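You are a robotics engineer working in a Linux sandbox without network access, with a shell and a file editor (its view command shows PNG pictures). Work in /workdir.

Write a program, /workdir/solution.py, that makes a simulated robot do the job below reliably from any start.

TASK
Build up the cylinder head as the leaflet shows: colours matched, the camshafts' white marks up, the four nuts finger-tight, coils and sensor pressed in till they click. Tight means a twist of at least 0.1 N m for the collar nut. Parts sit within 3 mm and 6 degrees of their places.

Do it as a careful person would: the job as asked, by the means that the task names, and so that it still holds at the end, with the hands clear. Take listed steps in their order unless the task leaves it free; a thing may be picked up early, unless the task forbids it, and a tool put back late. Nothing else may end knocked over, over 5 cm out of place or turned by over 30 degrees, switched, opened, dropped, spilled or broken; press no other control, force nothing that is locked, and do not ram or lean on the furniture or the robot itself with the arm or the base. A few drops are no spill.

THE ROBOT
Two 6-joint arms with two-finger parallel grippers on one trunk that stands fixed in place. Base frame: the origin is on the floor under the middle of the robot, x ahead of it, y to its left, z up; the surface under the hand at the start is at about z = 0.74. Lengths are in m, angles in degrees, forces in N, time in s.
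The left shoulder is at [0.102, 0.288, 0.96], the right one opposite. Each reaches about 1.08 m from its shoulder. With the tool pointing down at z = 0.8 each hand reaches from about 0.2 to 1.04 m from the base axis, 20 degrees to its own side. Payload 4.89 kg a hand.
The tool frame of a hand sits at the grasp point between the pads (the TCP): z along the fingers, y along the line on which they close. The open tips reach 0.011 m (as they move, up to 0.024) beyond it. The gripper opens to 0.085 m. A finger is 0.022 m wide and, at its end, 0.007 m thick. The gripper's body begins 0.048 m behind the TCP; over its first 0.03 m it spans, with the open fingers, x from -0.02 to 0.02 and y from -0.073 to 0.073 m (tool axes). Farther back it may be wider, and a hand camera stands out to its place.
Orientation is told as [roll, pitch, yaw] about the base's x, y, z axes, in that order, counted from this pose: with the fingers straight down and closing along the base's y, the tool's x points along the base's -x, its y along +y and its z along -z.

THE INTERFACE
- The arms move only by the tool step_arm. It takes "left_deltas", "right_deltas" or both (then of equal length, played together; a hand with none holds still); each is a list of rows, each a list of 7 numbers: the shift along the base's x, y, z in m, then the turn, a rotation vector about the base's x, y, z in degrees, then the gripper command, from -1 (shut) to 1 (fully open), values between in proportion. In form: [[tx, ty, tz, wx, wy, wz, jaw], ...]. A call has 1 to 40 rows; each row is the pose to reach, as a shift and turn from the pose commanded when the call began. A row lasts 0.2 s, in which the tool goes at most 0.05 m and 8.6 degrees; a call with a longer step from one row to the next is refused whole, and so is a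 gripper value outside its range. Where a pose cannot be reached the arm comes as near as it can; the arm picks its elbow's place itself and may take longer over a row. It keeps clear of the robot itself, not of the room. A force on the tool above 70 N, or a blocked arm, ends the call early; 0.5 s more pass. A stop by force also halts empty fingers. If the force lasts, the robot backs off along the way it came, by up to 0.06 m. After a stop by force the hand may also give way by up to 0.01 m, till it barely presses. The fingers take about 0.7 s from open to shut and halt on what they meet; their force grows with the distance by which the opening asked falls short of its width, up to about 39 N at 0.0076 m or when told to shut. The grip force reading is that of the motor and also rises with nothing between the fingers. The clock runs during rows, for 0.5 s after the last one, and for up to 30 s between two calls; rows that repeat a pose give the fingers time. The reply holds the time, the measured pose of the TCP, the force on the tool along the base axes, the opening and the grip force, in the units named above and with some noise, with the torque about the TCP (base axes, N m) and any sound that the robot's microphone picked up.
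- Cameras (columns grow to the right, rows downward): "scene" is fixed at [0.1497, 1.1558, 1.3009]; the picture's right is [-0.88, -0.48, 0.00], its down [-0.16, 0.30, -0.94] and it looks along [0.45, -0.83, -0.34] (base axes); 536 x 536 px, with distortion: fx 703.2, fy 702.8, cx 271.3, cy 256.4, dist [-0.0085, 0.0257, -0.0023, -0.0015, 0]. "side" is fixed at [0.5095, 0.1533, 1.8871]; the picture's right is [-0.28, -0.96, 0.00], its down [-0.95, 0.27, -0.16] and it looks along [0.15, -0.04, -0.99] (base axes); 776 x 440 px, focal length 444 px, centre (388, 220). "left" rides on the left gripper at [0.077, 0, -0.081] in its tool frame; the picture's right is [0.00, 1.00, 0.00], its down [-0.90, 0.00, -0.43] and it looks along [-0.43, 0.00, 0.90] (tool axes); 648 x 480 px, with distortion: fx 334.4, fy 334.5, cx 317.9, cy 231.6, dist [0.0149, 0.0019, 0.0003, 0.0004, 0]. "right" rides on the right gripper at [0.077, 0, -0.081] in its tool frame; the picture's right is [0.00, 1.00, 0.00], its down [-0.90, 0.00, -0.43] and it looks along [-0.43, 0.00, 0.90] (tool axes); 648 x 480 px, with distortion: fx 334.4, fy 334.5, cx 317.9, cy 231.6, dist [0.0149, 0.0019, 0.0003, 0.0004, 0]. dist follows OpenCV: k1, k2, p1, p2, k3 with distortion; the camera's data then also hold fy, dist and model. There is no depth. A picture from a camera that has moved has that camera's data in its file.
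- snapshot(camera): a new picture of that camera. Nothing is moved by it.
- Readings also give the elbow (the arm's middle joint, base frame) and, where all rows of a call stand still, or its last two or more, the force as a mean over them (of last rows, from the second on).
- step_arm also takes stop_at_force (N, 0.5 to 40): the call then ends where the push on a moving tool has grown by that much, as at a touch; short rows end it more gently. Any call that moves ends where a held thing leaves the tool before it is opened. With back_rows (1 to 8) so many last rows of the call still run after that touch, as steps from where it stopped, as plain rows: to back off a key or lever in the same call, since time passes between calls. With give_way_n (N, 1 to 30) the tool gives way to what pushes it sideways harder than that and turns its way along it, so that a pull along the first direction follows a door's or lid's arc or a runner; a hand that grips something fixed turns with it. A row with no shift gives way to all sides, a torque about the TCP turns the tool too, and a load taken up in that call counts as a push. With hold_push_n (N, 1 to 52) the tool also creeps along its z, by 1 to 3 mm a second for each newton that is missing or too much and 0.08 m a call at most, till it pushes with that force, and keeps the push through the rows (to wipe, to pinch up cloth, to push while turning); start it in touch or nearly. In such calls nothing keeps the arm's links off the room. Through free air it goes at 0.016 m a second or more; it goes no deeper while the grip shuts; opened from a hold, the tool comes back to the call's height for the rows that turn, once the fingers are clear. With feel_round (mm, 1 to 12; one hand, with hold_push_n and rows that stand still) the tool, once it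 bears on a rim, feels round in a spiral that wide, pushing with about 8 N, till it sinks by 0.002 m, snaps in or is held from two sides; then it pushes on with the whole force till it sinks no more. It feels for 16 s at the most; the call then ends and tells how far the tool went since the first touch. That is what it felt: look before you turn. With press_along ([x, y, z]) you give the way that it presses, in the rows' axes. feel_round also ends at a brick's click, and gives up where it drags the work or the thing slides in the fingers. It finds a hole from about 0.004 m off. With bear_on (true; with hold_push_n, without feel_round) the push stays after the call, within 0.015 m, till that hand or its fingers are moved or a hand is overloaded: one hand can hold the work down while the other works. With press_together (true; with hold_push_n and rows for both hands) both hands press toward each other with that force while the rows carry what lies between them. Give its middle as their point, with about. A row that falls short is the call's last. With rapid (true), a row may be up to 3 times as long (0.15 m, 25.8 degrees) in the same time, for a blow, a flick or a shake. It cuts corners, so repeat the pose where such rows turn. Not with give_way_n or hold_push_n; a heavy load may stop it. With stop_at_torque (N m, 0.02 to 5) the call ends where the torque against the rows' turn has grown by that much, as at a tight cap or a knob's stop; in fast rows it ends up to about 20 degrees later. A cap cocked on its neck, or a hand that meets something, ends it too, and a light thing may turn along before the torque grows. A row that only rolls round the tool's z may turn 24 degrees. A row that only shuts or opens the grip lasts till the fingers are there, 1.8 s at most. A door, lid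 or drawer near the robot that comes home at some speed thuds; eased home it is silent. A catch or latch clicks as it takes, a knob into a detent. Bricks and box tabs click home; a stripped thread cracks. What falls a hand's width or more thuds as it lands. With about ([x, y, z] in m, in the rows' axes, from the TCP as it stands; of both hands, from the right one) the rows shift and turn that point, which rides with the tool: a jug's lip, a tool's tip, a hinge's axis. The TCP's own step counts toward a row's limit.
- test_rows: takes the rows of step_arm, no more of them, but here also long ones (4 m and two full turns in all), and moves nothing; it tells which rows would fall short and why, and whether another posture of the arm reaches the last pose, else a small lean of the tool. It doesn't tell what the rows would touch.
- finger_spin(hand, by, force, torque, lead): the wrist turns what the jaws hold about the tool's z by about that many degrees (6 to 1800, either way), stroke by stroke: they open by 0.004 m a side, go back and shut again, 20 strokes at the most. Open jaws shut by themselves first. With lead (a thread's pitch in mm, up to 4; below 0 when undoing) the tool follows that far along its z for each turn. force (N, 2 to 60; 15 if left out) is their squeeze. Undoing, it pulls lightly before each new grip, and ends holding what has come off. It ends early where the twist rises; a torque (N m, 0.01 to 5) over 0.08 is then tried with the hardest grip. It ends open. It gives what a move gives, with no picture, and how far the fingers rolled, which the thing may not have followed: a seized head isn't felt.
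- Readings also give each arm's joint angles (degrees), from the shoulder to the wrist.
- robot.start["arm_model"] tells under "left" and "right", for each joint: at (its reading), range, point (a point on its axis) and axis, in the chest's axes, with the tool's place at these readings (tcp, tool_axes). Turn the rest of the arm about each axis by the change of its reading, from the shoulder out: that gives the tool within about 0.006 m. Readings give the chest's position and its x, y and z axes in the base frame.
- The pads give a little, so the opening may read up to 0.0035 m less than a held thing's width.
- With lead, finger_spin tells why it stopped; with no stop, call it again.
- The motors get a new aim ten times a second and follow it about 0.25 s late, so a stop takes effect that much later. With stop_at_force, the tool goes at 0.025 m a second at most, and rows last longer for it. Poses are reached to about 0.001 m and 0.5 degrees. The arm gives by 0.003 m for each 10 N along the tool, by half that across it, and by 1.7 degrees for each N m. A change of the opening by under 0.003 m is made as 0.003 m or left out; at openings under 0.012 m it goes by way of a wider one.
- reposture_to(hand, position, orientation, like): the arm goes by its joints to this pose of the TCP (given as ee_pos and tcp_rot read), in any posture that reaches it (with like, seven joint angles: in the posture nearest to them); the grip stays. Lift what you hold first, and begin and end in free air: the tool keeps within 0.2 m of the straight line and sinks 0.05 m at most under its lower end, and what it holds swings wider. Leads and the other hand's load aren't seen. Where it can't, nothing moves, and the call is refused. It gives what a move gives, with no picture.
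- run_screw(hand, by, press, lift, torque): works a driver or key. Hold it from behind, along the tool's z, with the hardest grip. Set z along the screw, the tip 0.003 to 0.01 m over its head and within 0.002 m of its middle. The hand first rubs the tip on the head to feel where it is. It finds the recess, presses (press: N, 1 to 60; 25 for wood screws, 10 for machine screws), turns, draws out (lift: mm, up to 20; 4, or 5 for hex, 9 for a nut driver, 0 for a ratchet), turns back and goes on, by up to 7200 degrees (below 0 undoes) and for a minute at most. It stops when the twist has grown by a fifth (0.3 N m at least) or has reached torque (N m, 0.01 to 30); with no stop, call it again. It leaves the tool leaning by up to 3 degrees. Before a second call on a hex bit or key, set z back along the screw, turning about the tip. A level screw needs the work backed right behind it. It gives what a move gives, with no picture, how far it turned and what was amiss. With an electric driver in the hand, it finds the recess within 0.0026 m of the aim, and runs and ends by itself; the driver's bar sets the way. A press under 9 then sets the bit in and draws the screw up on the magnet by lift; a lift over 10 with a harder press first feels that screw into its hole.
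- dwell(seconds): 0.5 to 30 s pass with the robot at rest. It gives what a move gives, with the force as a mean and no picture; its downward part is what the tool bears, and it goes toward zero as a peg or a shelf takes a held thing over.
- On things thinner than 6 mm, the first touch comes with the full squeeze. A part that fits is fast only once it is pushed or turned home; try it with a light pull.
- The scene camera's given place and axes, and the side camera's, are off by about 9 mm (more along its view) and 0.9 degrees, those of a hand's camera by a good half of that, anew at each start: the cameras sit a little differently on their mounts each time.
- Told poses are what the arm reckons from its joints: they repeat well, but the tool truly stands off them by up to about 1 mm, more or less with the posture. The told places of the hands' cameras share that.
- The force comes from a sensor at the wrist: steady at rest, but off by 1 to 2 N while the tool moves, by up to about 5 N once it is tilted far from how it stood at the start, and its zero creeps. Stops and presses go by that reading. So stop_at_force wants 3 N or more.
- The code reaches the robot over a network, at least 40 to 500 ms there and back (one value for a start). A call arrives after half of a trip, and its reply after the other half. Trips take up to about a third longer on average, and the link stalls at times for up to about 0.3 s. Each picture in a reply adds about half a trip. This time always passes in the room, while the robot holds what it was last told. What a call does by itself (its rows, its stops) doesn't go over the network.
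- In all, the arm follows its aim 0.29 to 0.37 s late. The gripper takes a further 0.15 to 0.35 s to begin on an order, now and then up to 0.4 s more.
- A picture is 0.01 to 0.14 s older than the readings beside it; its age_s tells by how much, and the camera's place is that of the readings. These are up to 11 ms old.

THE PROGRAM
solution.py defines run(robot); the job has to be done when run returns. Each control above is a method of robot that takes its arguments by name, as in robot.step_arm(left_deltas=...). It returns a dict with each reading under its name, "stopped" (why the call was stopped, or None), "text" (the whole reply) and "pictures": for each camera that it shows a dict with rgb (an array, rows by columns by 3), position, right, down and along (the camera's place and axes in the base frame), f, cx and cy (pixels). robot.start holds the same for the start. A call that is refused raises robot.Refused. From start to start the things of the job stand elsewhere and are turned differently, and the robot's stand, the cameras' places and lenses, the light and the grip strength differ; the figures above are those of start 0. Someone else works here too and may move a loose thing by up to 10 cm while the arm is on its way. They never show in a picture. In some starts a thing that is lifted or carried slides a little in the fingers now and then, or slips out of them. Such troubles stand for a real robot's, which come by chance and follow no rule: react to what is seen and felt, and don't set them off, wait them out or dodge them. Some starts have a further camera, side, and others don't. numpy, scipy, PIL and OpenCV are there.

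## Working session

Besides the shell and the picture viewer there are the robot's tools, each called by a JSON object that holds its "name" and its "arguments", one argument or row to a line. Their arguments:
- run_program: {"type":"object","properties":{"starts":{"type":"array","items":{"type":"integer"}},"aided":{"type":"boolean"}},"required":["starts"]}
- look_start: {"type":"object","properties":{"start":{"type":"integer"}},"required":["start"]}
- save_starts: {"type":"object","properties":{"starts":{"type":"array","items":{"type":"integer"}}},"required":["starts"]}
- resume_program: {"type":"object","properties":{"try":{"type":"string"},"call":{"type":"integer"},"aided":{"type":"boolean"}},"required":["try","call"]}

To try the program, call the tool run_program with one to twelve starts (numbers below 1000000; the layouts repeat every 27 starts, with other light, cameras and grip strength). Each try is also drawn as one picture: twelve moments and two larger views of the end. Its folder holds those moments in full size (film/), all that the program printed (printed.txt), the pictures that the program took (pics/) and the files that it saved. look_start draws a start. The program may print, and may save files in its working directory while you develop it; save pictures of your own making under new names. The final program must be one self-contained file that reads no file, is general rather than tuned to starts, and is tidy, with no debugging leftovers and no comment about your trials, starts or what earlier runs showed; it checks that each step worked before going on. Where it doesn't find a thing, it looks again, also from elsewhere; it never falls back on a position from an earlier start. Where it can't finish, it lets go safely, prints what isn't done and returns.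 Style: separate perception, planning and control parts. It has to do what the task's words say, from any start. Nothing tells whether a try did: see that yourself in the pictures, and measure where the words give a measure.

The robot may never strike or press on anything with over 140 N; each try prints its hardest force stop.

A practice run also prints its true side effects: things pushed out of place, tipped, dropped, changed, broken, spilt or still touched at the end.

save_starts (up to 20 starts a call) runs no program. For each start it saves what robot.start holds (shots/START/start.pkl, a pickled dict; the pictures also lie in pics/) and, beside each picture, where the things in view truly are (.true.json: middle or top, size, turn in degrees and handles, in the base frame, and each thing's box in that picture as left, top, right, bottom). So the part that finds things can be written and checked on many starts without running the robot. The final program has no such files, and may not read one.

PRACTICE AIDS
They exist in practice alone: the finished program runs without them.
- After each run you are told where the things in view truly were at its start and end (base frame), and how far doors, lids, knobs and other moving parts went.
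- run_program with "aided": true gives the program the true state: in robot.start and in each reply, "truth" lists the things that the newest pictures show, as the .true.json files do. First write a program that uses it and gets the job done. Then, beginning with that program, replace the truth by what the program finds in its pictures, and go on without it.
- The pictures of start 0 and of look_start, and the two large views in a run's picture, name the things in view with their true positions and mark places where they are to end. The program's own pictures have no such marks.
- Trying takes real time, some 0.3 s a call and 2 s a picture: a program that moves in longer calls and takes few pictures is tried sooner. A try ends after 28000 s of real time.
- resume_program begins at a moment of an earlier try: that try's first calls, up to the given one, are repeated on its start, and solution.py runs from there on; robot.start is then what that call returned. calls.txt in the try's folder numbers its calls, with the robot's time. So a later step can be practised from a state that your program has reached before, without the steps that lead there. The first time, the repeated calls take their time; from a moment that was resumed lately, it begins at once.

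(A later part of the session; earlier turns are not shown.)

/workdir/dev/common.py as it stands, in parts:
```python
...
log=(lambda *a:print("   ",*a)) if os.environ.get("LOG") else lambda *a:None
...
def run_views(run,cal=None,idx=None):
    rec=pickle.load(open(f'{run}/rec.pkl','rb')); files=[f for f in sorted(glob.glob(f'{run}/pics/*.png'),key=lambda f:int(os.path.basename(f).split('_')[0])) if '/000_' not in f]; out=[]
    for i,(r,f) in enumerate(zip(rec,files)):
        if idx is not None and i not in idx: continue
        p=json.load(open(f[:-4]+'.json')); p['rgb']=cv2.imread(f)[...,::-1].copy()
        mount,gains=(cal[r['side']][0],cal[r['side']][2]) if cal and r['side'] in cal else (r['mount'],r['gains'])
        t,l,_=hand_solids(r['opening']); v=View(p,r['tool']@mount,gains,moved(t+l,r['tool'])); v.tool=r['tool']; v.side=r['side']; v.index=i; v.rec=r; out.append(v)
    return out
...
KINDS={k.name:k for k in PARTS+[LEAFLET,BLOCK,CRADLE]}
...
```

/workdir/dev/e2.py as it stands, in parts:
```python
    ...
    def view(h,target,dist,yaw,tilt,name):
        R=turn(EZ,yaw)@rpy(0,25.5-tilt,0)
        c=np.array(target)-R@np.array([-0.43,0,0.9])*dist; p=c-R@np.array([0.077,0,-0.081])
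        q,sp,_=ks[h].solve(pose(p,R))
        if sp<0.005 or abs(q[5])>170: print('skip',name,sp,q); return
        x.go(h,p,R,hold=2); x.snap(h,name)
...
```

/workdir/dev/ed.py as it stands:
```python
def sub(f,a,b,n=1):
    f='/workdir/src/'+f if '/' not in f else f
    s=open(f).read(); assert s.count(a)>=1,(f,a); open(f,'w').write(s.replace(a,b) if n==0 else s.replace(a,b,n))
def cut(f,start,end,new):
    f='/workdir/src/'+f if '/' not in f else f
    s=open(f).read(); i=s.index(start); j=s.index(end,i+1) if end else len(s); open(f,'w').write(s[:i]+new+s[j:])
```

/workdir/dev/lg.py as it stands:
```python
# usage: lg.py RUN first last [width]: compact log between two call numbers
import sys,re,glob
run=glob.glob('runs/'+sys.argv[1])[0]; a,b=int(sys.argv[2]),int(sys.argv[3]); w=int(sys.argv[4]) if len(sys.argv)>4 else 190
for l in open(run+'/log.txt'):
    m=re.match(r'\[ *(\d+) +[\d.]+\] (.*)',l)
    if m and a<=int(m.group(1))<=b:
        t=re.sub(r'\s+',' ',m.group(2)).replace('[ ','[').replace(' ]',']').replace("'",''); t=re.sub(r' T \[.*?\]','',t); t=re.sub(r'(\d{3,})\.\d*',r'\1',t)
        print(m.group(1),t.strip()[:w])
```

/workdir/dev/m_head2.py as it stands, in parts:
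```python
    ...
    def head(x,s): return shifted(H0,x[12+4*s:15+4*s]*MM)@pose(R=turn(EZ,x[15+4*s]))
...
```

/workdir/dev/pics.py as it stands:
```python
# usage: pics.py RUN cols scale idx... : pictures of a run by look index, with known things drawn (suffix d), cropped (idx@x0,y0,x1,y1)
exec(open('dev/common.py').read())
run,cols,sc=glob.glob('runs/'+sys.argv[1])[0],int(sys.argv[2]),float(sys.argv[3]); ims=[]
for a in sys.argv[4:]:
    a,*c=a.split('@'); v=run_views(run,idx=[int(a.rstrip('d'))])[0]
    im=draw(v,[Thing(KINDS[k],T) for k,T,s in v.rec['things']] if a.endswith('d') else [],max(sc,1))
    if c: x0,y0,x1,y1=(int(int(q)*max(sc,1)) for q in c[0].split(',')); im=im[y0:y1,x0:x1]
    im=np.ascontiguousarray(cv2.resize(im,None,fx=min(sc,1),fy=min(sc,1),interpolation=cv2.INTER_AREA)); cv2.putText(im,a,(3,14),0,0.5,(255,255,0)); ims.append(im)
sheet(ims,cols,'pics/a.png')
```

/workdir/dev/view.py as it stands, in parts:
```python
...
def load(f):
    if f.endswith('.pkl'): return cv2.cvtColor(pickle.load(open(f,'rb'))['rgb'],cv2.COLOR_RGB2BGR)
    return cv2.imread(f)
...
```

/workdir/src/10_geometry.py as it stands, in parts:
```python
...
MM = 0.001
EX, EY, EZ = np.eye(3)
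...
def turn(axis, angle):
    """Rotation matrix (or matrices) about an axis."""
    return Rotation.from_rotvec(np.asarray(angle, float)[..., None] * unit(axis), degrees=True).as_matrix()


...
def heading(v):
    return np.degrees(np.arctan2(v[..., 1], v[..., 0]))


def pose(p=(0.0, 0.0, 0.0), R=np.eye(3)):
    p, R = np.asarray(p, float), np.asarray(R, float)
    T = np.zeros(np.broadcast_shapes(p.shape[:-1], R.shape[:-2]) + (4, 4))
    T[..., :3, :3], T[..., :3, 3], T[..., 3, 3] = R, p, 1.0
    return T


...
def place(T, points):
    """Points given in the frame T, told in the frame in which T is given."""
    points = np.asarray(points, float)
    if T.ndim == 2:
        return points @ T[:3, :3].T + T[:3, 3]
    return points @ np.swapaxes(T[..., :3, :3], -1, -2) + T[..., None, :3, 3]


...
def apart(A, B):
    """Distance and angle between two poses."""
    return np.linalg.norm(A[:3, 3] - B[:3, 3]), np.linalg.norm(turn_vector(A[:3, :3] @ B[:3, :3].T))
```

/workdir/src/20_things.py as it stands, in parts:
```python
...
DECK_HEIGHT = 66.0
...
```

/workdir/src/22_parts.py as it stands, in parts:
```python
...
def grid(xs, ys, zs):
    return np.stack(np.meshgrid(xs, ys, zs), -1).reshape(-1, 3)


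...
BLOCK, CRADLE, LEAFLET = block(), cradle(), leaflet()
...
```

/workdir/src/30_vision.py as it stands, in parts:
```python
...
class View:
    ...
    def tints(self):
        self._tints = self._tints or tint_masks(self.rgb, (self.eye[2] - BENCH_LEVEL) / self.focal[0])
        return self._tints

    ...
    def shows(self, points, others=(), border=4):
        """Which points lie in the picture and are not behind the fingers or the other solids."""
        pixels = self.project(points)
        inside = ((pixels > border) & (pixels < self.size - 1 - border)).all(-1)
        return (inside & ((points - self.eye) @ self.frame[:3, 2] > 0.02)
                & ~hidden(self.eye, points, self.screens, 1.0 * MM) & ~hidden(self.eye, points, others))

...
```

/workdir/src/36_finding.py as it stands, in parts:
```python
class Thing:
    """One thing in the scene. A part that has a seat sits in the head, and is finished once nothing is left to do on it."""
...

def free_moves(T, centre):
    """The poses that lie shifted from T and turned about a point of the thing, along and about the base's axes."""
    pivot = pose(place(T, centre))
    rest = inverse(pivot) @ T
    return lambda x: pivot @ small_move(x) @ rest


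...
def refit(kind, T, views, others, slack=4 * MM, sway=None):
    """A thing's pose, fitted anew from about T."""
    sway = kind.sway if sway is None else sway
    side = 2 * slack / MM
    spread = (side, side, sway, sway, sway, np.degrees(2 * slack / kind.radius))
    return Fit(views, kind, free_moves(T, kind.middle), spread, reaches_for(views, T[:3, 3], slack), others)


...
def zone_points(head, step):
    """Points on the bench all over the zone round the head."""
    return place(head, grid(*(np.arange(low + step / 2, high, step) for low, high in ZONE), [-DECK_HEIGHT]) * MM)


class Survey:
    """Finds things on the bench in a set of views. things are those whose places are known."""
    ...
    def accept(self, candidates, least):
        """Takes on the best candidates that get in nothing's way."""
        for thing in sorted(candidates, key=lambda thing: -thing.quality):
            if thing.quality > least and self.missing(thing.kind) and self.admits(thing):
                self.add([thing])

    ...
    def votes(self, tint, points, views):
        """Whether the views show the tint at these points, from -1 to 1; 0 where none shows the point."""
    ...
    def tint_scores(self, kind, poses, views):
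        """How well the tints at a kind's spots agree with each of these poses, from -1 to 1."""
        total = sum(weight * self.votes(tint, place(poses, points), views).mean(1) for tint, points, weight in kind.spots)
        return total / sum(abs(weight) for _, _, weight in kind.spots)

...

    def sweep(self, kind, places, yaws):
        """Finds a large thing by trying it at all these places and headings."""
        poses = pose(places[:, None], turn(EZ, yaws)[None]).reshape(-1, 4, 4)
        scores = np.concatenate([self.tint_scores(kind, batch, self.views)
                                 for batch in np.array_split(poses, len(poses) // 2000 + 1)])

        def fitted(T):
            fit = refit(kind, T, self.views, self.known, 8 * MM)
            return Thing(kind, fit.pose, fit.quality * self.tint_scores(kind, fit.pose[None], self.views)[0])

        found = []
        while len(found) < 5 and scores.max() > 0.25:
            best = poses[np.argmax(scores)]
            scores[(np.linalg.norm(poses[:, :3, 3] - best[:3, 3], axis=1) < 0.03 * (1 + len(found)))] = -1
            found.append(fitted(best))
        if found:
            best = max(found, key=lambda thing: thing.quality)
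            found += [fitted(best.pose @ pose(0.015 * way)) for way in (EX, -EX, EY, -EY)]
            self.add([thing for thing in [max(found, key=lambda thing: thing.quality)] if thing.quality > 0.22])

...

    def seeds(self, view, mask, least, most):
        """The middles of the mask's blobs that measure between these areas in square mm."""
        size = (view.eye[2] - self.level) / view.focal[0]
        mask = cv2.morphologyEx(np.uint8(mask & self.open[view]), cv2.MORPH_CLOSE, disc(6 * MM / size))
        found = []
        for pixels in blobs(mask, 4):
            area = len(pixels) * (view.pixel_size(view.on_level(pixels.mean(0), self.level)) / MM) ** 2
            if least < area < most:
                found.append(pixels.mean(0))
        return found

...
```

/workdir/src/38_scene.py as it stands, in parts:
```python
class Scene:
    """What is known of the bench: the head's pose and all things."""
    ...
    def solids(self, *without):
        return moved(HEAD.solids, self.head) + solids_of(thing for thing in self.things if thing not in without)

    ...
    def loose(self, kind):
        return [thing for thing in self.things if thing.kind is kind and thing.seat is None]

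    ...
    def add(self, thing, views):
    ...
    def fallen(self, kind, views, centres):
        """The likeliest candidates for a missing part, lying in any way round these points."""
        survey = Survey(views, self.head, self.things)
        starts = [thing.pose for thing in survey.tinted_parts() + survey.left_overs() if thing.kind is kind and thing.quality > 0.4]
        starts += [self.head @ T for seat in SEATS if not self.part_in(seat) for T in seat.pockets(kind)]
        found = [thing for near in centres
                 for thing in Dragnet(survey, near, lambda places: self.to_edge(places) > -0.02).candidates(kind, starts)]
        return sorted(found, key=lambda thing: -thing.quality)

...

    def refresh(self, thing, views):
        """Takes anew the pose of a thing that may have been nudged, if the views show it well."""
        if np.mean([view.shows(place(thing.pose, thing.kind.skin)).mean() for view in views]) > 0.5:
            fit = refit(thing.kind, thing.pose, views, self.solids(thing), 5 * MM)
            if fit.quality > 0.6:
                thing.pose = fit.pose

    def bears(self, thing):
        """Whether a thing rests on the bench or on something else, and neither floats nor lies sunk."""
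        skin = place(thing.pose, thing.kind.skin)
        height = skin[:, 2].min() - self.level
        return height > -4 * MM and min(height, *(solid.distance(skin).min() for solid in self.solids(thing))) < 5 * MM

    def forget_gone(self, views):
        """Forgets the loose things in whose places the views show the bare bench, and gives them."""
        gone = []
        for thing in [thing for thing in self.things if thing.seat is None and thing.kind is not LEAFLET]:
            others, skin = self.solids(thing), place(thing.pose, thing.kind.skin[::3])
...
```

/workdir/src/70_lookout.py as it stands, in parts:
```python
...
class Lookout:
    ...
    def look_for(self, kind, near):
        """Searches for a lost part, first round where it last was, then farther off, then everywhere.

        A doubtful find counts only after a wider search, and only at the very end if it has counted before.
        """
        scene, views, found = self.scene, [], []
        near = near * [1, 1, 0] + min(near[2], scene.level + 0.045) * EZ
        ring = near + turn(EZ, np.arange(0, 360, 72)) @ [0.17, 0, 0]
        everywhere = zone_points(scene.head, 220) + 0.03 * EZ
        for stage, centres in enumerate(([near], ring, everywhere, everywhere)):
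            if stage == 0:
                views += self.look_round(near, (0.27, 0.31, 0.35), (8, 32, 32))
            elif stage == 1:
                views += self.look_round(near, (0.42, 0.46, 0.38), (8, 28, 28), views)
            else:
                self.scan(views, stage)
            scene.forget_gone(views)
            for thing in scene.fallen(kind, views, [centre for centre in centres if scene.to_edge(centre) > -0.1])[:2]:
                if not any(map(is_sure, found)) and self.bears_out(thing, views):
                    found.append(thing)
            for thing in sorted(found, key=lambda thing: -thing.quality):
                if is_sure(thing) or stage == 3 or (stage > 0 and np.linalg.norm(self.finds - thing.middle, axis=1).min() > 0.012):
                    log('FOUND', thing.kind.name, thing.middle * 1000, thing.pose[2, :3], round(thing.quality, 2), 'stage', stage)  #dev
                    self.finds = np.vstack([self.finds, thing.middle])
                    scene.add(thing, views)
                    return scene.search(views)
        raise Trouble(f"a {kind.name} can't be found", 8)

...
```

```bash
cd /workdir; cat src/20_things.py src/37_fallen.py
```

```text
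# ======================================================================================
# THE THINGS: shapes in mm, each in a frame of its own
# ======================================================================================

# The head's frame lies in the middle of its deck, x towards the sprockets, y towards the inlet.
BENCH_LEVEL = 0.74
DECK_HEIGHT = 66.0
WALL_TOP, BOSS_TOP, STUD_TOP = 22.5, 28.0, 52.0
ROW_Y = {"blue": 36.0, "red": -36.0}
BORE_X = (-62.0, 62.0, -28.0, 28.0)
WELL_X = (-45.0, 45.0)
WALL_X = (-90.0, 90.0)
STUD_Y = (60.0, -60.0)
LABEL_Y = 62.0
THREAD_PITCH = 1.25 * MM
CUE = {"blue": BLUE, "red": RED}
# The part of the bench that is searched and worked in, as limits along the head's x and y.
ZONE = np.array([(-560.0, 560.0), (-340.0, 440.0)])


def saddle_walls(foot, top, cue=ANY):
    """The two end walls of the head or of the cradle, with their slots for the camshafts."""
    solids, outlines = [], []
    for x in WALL_X:
        solids.append(box((x - 10, x + 10), (-73, 73), (foot, top - 9)))
        for y in ((-73.2, -45), (-27, 27), (45, 73.2)):
            solids.append(box((x - 10, x + 10), y, (top - 9, top)))
            outlines += rectangle((x - 9.9, x + 9.9), y, top, cue, 5.0)
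    return solids, outlines


def head_model():
    solids, outlines = saddle_walls(0, WALL_TOP)
    solids += [box((-100, 100), (-73, 73), (-DECK_HEIGHT, -0.6)), box((-107, 107), (-82, 82), (-DECK_HEIGHT, -9)),
               box((-123, 123), (-62, 62), (-DECK_HEIGHT, 11 - DECK_HEIGHT)), rod(12.2, 0, BOSS_TOP)]
    solids += [bar((x, -89, -33), (x, 89, -33), 19) for x in WELL_X]
    solids += [rod(4, WALL_TOP, STUD_TOP, x, y) for x in WALL_X for y in STUD_Y]
    for colour, radius in (("blue", 14.45), ("red", 13.05)):
        middle = np.sign(ROW_Y[colour]) * LABEL_Y
        outlines += [Ring(radius, -0.5, DARK, x, ROW_Y[colour], 20) for x in BORE_X]
        outlines += rectangle((-69.85, 69.85), (middle - 5.93, middle + 5.93), 0.5, CUE[colour], 3.5)
    outlines += [Ring(10.47, -0.5, DARK, x, count=20) for x in WELL_X]
    return Model(solids, outlines + [Ring(12.2, BOSS_TOP), Ring(8.05, BOSS_TOP - 0.2, DARK, count=16)])


HEAD = head_model()
DECK_SPOTS = np.array([(x, y, 0) for x in (-45, -8, 0, 8, 45) for y in (-50, -18, 18, 50)], float) * MM

FINGER_OPEN = 0.0853


def fingertip(opening):
    """How far the fingertips stand beyond the TCP at this opening."""
    return (np.sqrt(57.5 ** 2 - (opening / MM / 2 - 5.7) ** 2) - 33.0) * MM


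def hand_solids(opening):
    """The hand in its tool frame: its fingertips, its linkages and its body."""
    half, tip = opening / MM / 2, fingertip(opening) / MM
    crank = np.arcsin(37 / 57.5) - np.arcsin((half - 5.7) / 57.5) - 0.117
    tips, links = [], []
    for side in (-1, 1):
        knuckle = (0, side * (30.6 + 31.7 * np.cos(crank)), -83.5 + 31.7 * np.sin(crank))
        tips += [box((-11, 11), (side * half, side * (half + 7)), (tip - 37.5, tip)),
                 box((-8.5, 8.5), (side * (half + 7), side * (half + 13.3)), (tip - 37.5, tip - 6))]
        links += [box((-14, 14), (side * (half + 1), side * (half + 20)), (tip - 50, tip - 37.5)),
                  bar((0, side * (half + 25), tip - 44), knuckle, 15, 8),
                  bar((0, side * (half + 7.5), tip - 44), (0, side * 13, -77), 19, 6)]
    body = [box((-20, 20), (-26, 26), (-64, -48)), box((-20, 20), (-46, 46), (-102, -64)), rod(39, -200, -101),
            box((-57, -30), (-19, 19), (-122, -83)), bar((87, 0, -111), (76, 0, -87), 15, 16)]
    return tips, links, body


def sphere_points(count):
    heights = np.linspace(-1, 1, 2 * count + 1)[1::2]
    angles = np.arange(count) * np.pi * (3 - np.sqrt(5))
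    return np.stack([np.cos(angles) * np.sqrt(1 - heights ** 2), np.sin(angles) * np.sqrt(1 - heights ** 2), heights], -1)


SIGHTS = sphere_points(160)


@lru_cache(maxsize=None)
def silhouettes(kind):
    """For each of the SIGHTS, points on a kind's outlines, and points a little farther along them."""
    result = []
    for eye in kind.middle + 0.3 * SIGHTS:
        points, tangents, _, _ = outline_points(kind.outlines, eye)
        seen = np.flatnonzero(~hidden(eye, points, kind.solids, -0.3 * MM))
        seen = seen[np.linspace(0, len(seen) - 1, 32).astype(int)]
        result.append(np.concatenate([points[seen], points[seen] + MM * tangents[seen]]))
    return np.array(result)


class EdgeMap:
    """How much more than elsewhere a view shows edges of each direction round each pixel."""

    BINS = 8

    def __init__(self, view, tolerance):
        image = np.sqrt(view.rgb + 10)
        across, down = (cv2.Sobel(image, -1, dx, 1 - dx, scale=0.25) for dx in (1, 0))
        slopes = np.array([np.linalg.norm(down * np.cos(a) - across * np.sin(a), axis=-1)
                           for a in np.arange(self.BINS) * np.pi / self.BINS], np.float32)
        edges = np.clip((slopes - 0.15) / 0.6, 0, 1) * (slopes > 0.9 * slopes.max(0)) * ~view.covered(view.screens, MM)
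        near = [cv2.GaussianBlur(cv2.dilate(edge, disc(tolerance)), (0, 0), tolerance / 2) for edge in edges]
        self.view, self.maps = view, np.array([edge - 0.7 * cv2.GaussianBlur(edge, (0, 0), 4 * tolerance) for edge in near])
        self.maps[:, [0, -1]] = self.maps[:, :, [0, -1]] = 0

    def scores(self, kind, poses):
        """How well the edges agree with a part at each of these poses."""
        eyes = np.einsum("ni,nij->nj", self.view.eye - poses[:, :3, 3], poses[:, :3, :3]) - kind.middle
        pixels = self.view.project(place(poses, silhouettes(kind)[np.argmax(eyes @ SIGHTS.T, axis=1)]))
        pixels, onward = np.split(pixels, 2, axis=1)
        bins = np.round(heading(onward - pixels) * self.BINS / 180).astype(int) % self.BINS
        return self.maps[(bins, *self.view.cells(pixels))].mean(1)


class Dragnet:
    """Finds a part however it has come to rest, by trying it out on whatever is not bare bench."""

    RADIUS = 0.16

    def __init__(self, survey, near, allowed):
        self.survey, self.near, step, radius = survey, near, 4 * MM, self.RADIUS
        self.views = sorted(survey.views, key=lambda view: not view.shows(near[None], (), 40)[0])[:8]
        self.edges = [EdgeMap(view, 2.5 * MM / view.pixel_size(near)) for view in self.views]
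        self.relief = Relief(survey.known, near - radius - 0.12, near + radius + 0.12, step, -2 * MM)
        self.relief.heights = np.maximum(self.relief.heights + 2 * MM, survey.level)
        marks = np.arange(-radius, radius, step)
        places = near * [1, 1, 0] + grid(marks, marks, [0])
        self.places = places[(np.linalg.norm(places - near * [1, 1, 0], axis=1) < radius) & allowed(places)]
        self.places = self.places[self.relief.under(self.places) < survey.level + 0.13]

    def tinted(self, tint, points, grow=0.0):
        """In how many views the tint shows within a distance of each point; for a negative one, all round it."""
        count = 0
        for view in self.views:
            mask = np.uint8(view.tints[tint] & ~view.covered(view.screens))
            kernel = disc(2 * abs(grow) / view.pixel_size(self.near))
            mask = (cv2.dilate if grow > 0 else cv2.erode)(mask, kernel)
            mask[[0, -1]] = mask[:, [0, -1]] = 0
            count = count + mask[view.cells(view.project(points))]
        return count

    def resting_poses(self, kind):
        """The poses in which the part could lie: in any way if it is short, else tipped as its supports make it."""
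        columns = self.places[:, None] + (self.relief.under(self.places)[:, None, None] + np.arange(5, 50, 8)[:, None] * MM) * EZ
        possible = self.tinted("bench", columns, -3 * MM) == 0
        banded = kind.tint != "hole" and kind.radius > 0.022
        if banded:
            possible &= self.tinted(kind.tint, columns, np.linalg.norm(kind.mark - kind.middle) + 8 * MM) > 0
        places, shape = self.places[possible.any(1)], kind.skin - kind.middle
        step = np.degrees(5 * MM / kind.radius)
        lying, poses = swing(kind.axis, EX), []
        for yaw in np.arange(0, 180 if kind is BRIDGE else 360, step) if len(places) else ():
            tilts = np.linspace(-90, 90, 9) if kind.radius < 0.03 else np.linspace(-16, 16, 33) * min(step * 0.75, 4)
            turns = turn(EZ, yaw) @ turn(EY, tilts) @ lying
            heights = np.array([self.relief.bearing(places, shape @ R.T) for R in turns])
            lowest = heights <= heights.min(0) + (9 * MM if kind.radius < 0.03 else 1e-6)
            chosen, spots = np.nonzero(lowest)
            if kind.radius < 0.03:
                heights = np.minimum(heights, heights.min(0) + 2 * MM)
            poses.append(pose(places[spots] + heights[lowest][:, None] * EZ - turns[chosen] @ kind.middle, turns[chosen]))
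        poses = np.concatenate(poses + [np.zeros((0, 4, 4))])
        spine = kind.middle + np.outer([-0.7, 0, 0.7], kind.axis) * np.abs(shape @ kind.axis).max()
        poses = poses[(self.tinted("bench", place(poses, spine), -3 * MM) == 0).all(1)]
        return poses[self.tinted(kind.tint, place(poses, kind.mark[None])[:, 0], 4 * MM) > 0] if banded else poses

    def candidates(self, kind, further=()):
        """The best fits of a part, from the most promising of its resting poses and from some further ones."""
        poses = self.resting_poses(kind)
        scores = np.concatenate([sum(edges.scores(kind, batch) for edges in self.edges)
                                 for batch in np.array_split(poses, len(poses) // 4000 + 1)])
        ends = place(poses, kind.middle + np.outer([-1, 1], kind.axis) * kind.radius)
        starts = [T for T in further if np.linalg.norm(T[:2, 3] - self.near[:2]) < 2 * self.RADIUS]
        while len(starts) < 24 + len(further) and scores.max(initial=0) > 0:
            starts.append(poses[np.argmax(scores)])
            scores[np.linalg.norm(ends - ends[np.argmax(scores)], axis=-1).max(1) < 9 * MM] = 0
        fits = sorted(self.fitted(kind, starts), key=lambda fit: -fit.merit)[:4]
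        fits = self.fitted(kind, [T for fit in fits for T in (fit.pose, *kind.mistakable(fit.pose))])
        self.fits, self.count = fits, len(poses)  #dev
        return [likeliest(kind, fits)] if fits else []

    def fitted(self, kind, starts):
        fits = [refit(kind, T, self.views, self.survey.known, 4 * MM, 6.0) for T in starts]
        return [fit for fit in fits if self.survey.admits(Thing(kind, fit.pose))]
```

```bash
cd /workdir; grep -n -E "FORCED|CANDID|FOUND|TROUBLE|GAVE|look (l|r)|==|SHOVE" runs/019_start100/log.txt | sed -n '/FORCED DROP red cam/,$p' | cut -c1-140 | awk '{ if ($0 ~ /look/) {printf "%s ", $NF} else print }' | head -40;  python3 dev/lg.py 019_start100 376 432 150 | head -5; sed -n 386,431p runs/019_start100/log.txt | grep -v '     \. ' | cut -c1-170
```

```text
679:[462 1147.1] FORCED DROP red camshaft at height 98
680:[462 1147.1] TROUBLE forced
683:[464 1152.7] TROUBLE the left arm did not get to its pose (stopped in row 20 (left hand): the held thing left the tool; the commanded po
127 128 129 693:[472 1166.7] CANDIDATE red camshaft [769.72 -32.2  828.5 ] [ 1.   -0.    0.02] 0.32
130 131 132 700:[478 1188.3] CANDIDATE red camshaft [858.29 289.36 777.87] [-1.   -0.   -0.08] 0.28
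701:[478 1188.3] CANDIDATE red camshaft [778.08 -33.96 827.8 ] [1.   0.   0.01] 0.27
133 134 135 136 137 138 139 140 141 142 143 144 730:[506 1286.4] CANDIDATE red camshaft [858.2  289.62 777.78] [-1.    0.   -0.08] 0.27
731:[506 1286.4] CANDIDATE red camshaft [779.11 -31.48 826.97] [ 1.   -0.   -0.02] 0.26
145 146 147 148 149 150 151 152 153 154 758:[532 1380.8] CANDIDATE red camshaft [858.2  289.62 777.78] [-1.    0.   -0.08] 0.27
759:[532 1380.8] CANDIDATE red camshaft [779.25 -32.21 826.33] [-1.    0.    0.02] 0.26
760:[532 1380.8] TROUBLE a red camshaft can't be found
155 156 157 768:[539 1429.3] CANDIDATE red camshaft [762.79  47.65 856.94] [-0.93  0.    0.37] 0.2
158 159 160 776:[546 1458.2] CANDIDATE red camshaft [769.2  -25.77 839.69] [-1. -0. -0.] 0.2
777:[546 1458.2] CANDIDATE red camshaft [1080.52 -102.44  774.48] [-1.   -0.01 -0.09] 0.19
376 . l 6 [908 227 876] [36.3 22.7 -72.6] F [0.4 -0.4 -0.7] w 85.0 0.1
377 . look left 107
377 track blue camshaft 2 0.65 347 [0.05 -0.12 -0.54 -0.82 2.63 -0.07]
377 inspected blue camshaft [974 293 771] [0.26 0.97 0.01]
377 == blue camshaft left cost 6.9 final False lean 0 25 to [0.64 0.77 -0.01]
[257  589.3] FOUND blue camshaft [951.65  78.57 774.11] [ 0.45  0.89 -0.02] 0.61 stage 0
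[257  589.3] TROUBLE a blue camshaft was not where it had been
[261  600.7]       track blue camshaft 2 0.63 383 [ 0.24  0.06 -0.03  0.24 -0.33  0.12]
[261  600.7] inspected blue camshaft [951.89  78.65 774.09] [ 0.49  0.87 -0.03]
[261  600.7] SHOVE blue camshaft [951.89  78.65 774.09] [ 77.66 101.75   0.  ] left 0.0 15
[276  642.7] CANDIDATE blue camshaft [1031.32  132.26  772.89] [ 1.    0.01 -0.05] 0.66
[285  684.9]       track blue camshaft 2 0.61 374 [-0.33 -0.24  0.08 -0.91 -0.27 -0.53]
[285  684.9] FOUND blue camshaft [1031.11  132.05  773.2 ] [ 0.15  0.99 -0.03] 0.62 stage 0
[285  684.9] TROUBLE a blue camshaft was not where it had been
[287  696.0]       track cradle 1 0.04 305 [ 0.29 -0.04  0.04 -0.04  0.02  0.21]
[291  701.4] TROUBLE a cradle was not where it had been
```

```bash
cd /workdir; python3 dev/pics.py 019_start100 3 0.8 127d 128d 130d 131d 132d 140d
```

```text
(no output)
```

View /workdir/pics/a.png

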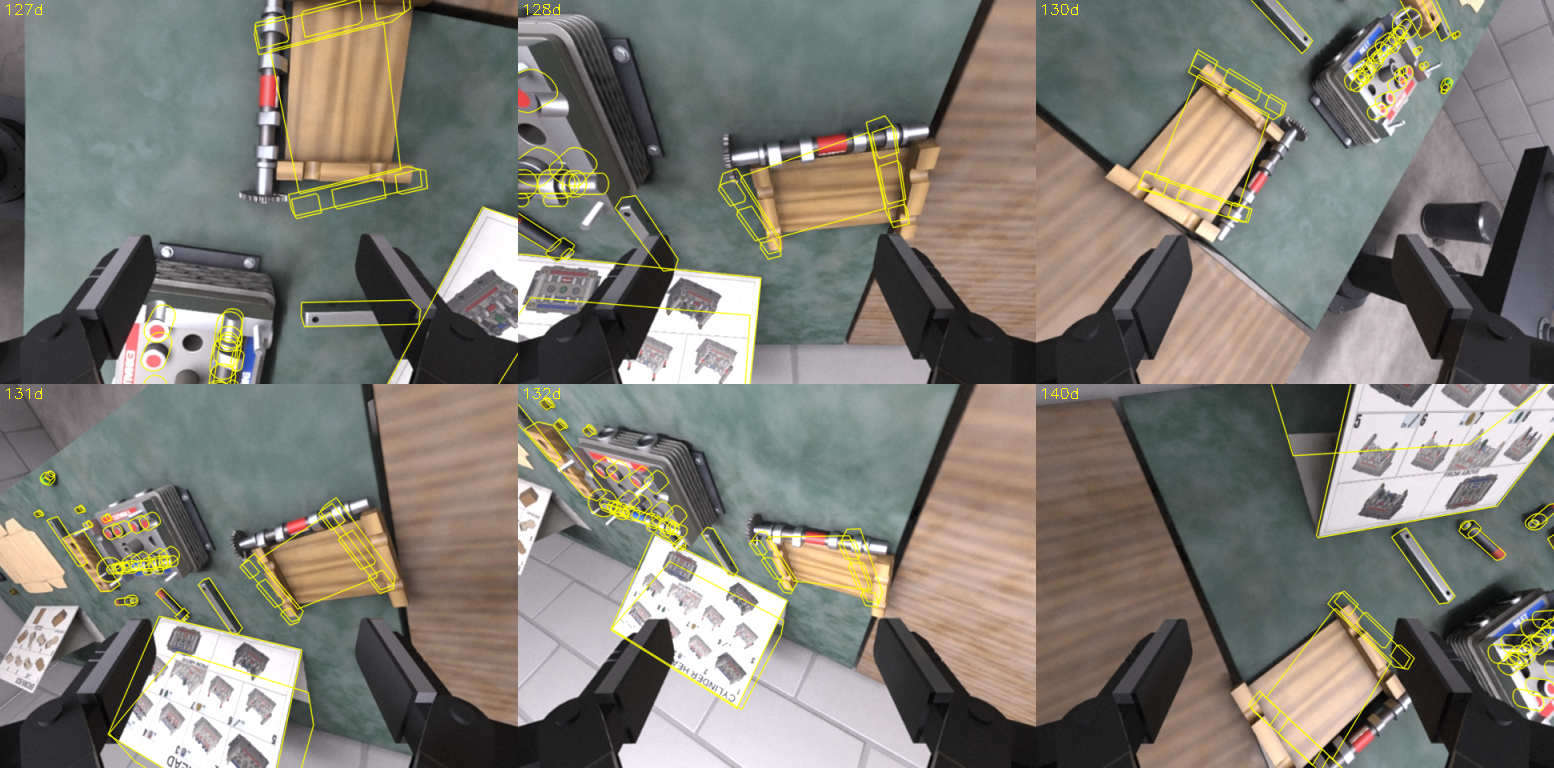

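```bash
cd /workdir; cp -r src /tmp/src_bak_019; cat > /tmp/e.py <<'EOF'
exec(open('dev/ed.py').read())
cut('src/36_finding.py','    def sweep(self, kind, places, yaws):','    def seeds(self, view','''    def rated(self, kind, T):
        """A large thing, fitted from about T and rated by its edges and its tints."""
        fit = refit(kind, T, self.views, self.known, 8 * MM)
        return Thing(kind, fit.pose, fit.quality * self.tint_scores(kind, fit.pose[None], self.views)[0])

    def sweep(self, kind, places, yaws):
        """Candidates for a large thing, from trying it at all these places and headings."""
        poses = pose(places[:, None], turn(EZ, yaws)[None]).reshape(-1, 4, 4)
        scores = np.concatenate([self.tint_scores(kind, batch, self.views)
                                 for batch in np.array_split(poses, len(poses) // 2000 + 1)])
        found = []
        while len(found) < 5 and scores.max() > 0.25:
            best = poses[np.argmax(scores)]
            scores[(np.linalg.norm(poses[:, :3, 3] - best[:3, 3], axis=1) < 0.03 * (1 + len(found)))] = -1
            found.append(self.rated(kind, best))
        for best in best_first(found)[:1]:
            found += [self.rated(kind, best.pose @ pose(0.015 * way)) for way in (EX, -EX, EY, -EY)]
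        return best_first(found)

    def find_leaflet(self):
        places = place(self.head, grid(range(-210, 211, 14), range(100, 440, 12), [-DECK_HEIGHT]) * MM)
        found = self.sweep(LEAFLET, places, heading(self.head[:3, 0]) + np.arange(-28, 29, 4.0))
        self.add([thing for thing in found[:1] if thing.quality > 0.22])

    def find_wooden(self, kind):
        places = zone_points(self.head, 11)
        near = places[:, None] + grid([-22, 0, 22], [-22, 0, 22], [kind.mark[2] / MM]) * MM
        places = places[self.votes("wood", near, self.views).mean(1) > -0.4]
        found = self.sweep(kind, places, np.arange(0, 180, 7.5)) if len(places) else []
        self.add([thing for thing in found[:1] if thing.quality > 0.22])

''')
sub('src/36_finding.py','''def free_moves(T, centre):''','''def best_first(things):
    return sorted(things, key=lambda thing: -thing.quality)


def free_moves(T, centre):''')
sub('src/36_finding.py','for thing in sorted(candidates, key=lambda thing: -thing.quality):','for thing in best_first(candidates):')
sub('src/38_scene.py','return sorted(found, key=lambda thing: -thing.quality)','return best_first(found)')
sub('src/70_lookout.py','for thing in sorted(found, key=lambda thing: -thing.quality):','for thing in best_first(found):')
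cut('src/38_scene.py','    def refresh(self, thing, views):','    def bears(self','''    def refresh(self, thing, views):
        """Takes anew the pose of a wooden thing that may have been nudged or pushed aside, if the views show it well."""
        views = [view for view in views if view.shows(place(thing.pose, thing.kind.skin)).mean() > 0.5]
        if not views:
            return
        fit = refit(thing.kind, thing.pose, views, self.solids(thing), 5 * MM)
        if fit.quality > 0.6:
            thing.pose = fit.pose
            return
        survey = Survey(views, self.head, [other for other in self.things if other is not thing])
        places = thing.pose[:3, 3] + grid(range(-104, 105, 8), range(-104, 105, 8), [0]) * MM
        found = survey.sweep(thing.kind, places, heading(thing.pose[:3, 0]) + np.arange(-45.0, 46.0, 5.0))
        log('      refresh', thing.kind.name, len(views), round(fit.quality, 2), round(survey.rated(thing.kind, thing.pose).quality, 2), [(round(t.quality, 2), np.round(np.multiply(apart(t.pose, thing.pose), (1000, 1)))) for t in found[:1]])  #dev
        if found and found[0].quality > max(0.35, 1.5 * survey.rated(thing.kind, thing.pose).quality):
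            thing.pose = found[0].pose

''')
EOF
python3 /tmp/e.py; cat dev/ed.py; cat > dev/t_refresh.py <<'EOF'
exec(open('dev/common.py').read())
for run in sorted(sum((glob.glob('runs/'+a+'*') for a in sys.argv[1:]),[])):
    L=open(run+'/log.txt').read().split('\n'); groups=[]; cur=None
    for l in L:
        if 'DROPPED' in l or 'MISSED' in l: cur=[]
        if cur is not None and '. look' in l:
            cur.append(int(l.split()[-1]))
            if len(cur)==3: groups.append(cur); cur=None
    st=pickle.load(open(run+'/state_bluetappet1.pkl','rb'))
    for g in groups:
        V=run_views(run,idx=g); r=V[-1].rec; sc=Scene(r['head']); sc.bench=st['bench']; sc.things=[Thing(KINDS[k],T) for k,T,s in r['things']]
        for t in sc.loose(CRADLE)+sc.loose(BLOCK):
            T=t.pose; t0=time.time(); sc.refresh(t,V); a=apart(T,t.pose)
            if a[0]>2*MM or time.time()-t0>0.5: print(run[5:],g,t.kind.name,round(a[0]*1000,1),round(a[1],1),'t',round(time.time()-t0,1))
EOF
LOG=1 python3 dev/t_refresh.py 019 018 017 2>&1 | cut -c1-150
```

```text
def sub(f,a,b,n=1):
    f='/workdir/src/'+f if '/' not in f else f
    s=open(f).read(); assert s.count(a)>=1,(f,a); open(f,'w').write(s.replace(a,b) if n==0 else s.replace(a,b,n))
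def cut(f,start,end,new):
    f='/workdir/src/'+f if '/' not in f else f
    s=open(f).read(); i=s.index(start); j=s.index(end,i+1) if end else len(s); open(f,'w').write(s[:i]+new+s[j:])
018_start60 [61, 62, 63] cradle 2.2 0.5 t 0.0
018_start63 [32, 33, 34] cradle 2.7 0.2 t 0.0
          refresh cradle 1 0.6 0.05 [(np.float64(0.07), array([38., 12.]))]
018_start63 [138, 139, 140] cradle 2.4 1.0 t 0.0
          refresh cradle 2 0.58 0.33 [(np.float64(0.36), array([5., 2.]))]
018_start74 [189, 190, 191] cradle 2.0 2.0 t 0.0
018_start74 [197, 198, 199] block 2.4 0.6 t 0.0
018_start74 [205, 206, 207] block 2.3 0.6 t 0.0
018_start74 [221, 222, 223] block 3.1 0.7 t 0.0
018_start97 [61, 62, 63] cradle 3.1 0.5 t 0.0
018_start97 [91, 92, 93] cradle 3.0 1.4 t 0.0
018_start97 [99, 100, 101] cradle 2.6 1.4 t 0.0
018_start97 [107, 108, 109] cradle 2.2 1.4 t 0.0
018_start97 [107, 108, 109] block 3.4 0.0 t 0.0
          refresh cradle 3 0.44 0.14 [(np.float64(0.56), array([14.,  1.]))]
018_start97 [123, 124, 125] cradle 14.4 1.4 t 0.8
          refresh cradle 3 0.49 0.15 [(np.float64(0.66), array([16.,  1.]))]
018_start97 [131, 132, 133] cradle 16.3 1.4 t 0.9
          refresh cradle 3 0.44 0.19 [(np.float64(0.65), array([17.,  1.]))]
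018_start97 [139, 140, 141] cradle 16.8 1.4 t 0.9
          refresh cradle 3 0.4 0.17 [(np.float64(0.59), array([17.,  1.]))]
018_start97 [147, 148, 149] cradle 16.9 1.4 t 0.8
          refresh cradle 3 0.49 0.13 [(np.float64(0.65), array([13.,  1.]))]
018_start97 [176, 177, 178] cradle 12.6 1.4 t 0.8
          refresh cradle 3 0.43 0.15 [(np.float64(0.61), array([17.,  1.]))]
018_start97 [184, 185, 186] cradle 17.1 1.4 t 0.8
          refresh cradle 3 0.43 0.15 [(np.float64(0.64), array([19.,  2.]))]
018_start97 [205, 206, 207] cradle 19.0 1.7 t 0.8
          refresh cradle 3 0.45 0.12 [(np.float64(0.57), array([22.,  2.]))]
018_start97 [233, 234, 235] cradle 22.3 1.9 t 0.8
018_start97 [233, 234, 235] block 3.6 1.4 t 0.0
          refresh cradle 3 0.34 0.57 [(np.float64(0.57), array([7., 1.]))]
018_start97 [280, 281, 282] cradle 0.0 0.0 t 0.8
018_start97 [288, 289, 290] cradle 5.8 1.2 t 0.0
018_start97 [296, 297, 298] cradle 5.7 0.8 t 0.0
018_start97 [304, 305, 306] cradle 6.3 0.6 t 0.0
018_start98 [44, 45, 46] block 2.0 0.4 t 0.0
018_start98 [75, 76, 77] block 3.0 0.8 t 0.0
          refresh cradle 3 0.08 0.01 [(np.float64(0.31), array([27., 15.]))]
019_start100 [127, 128, 129] cradle 0.0 0.0 t 0.7
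          refresh cradle 3 0.53 0.24 [(np.float64(0.2), array([49.,  0.]))]
019_start101 [74, 75, 76] cradle 0.0 0.0 t 0.8
019_start102 [71, 72, 73] cradle 2.6 0.7 t 0.1
019_start102 [71, 72, 73] block 2.3 0.4 t 0.0
          refresh cradle 1 0.21 0.12 [(np.float64(0.53), array([12.,  7.]))]
019_start102 [138, 139, 140] cradle 12.1 7.3 t 0.2
019_start103 [72, 73, 74] cradle 2.6 1.1 t 0.0
019_start103 [72, 73, 74] block 3.6 0.8 t 0.0
019_start103 [92, 93, 94] block 5.2 0.7 t 0.0
019_start104 [73, 74, 75] cradle 2.4 0.8 t 0.0
019_start104 [73, 74, 75] block 2.4 0.5 t 0.0
019_start104 [133, 134, 135] cradle 2.6 0.9 t 0.0
019_start104 [133, 134, 135] block 2.7 0.6 t 0.0
019_start106 [25, 26, 27] cradle 2.1 0.3 t 0.0
019_start106 [67, 68, 69] block 5.1 0.7 t 0.0
019_start108 [78, 79, 80] block 9.0 0.8 t 0.0
019_start74 [85, 86, 87] cradle 3.0 0.7 t 0.0
```

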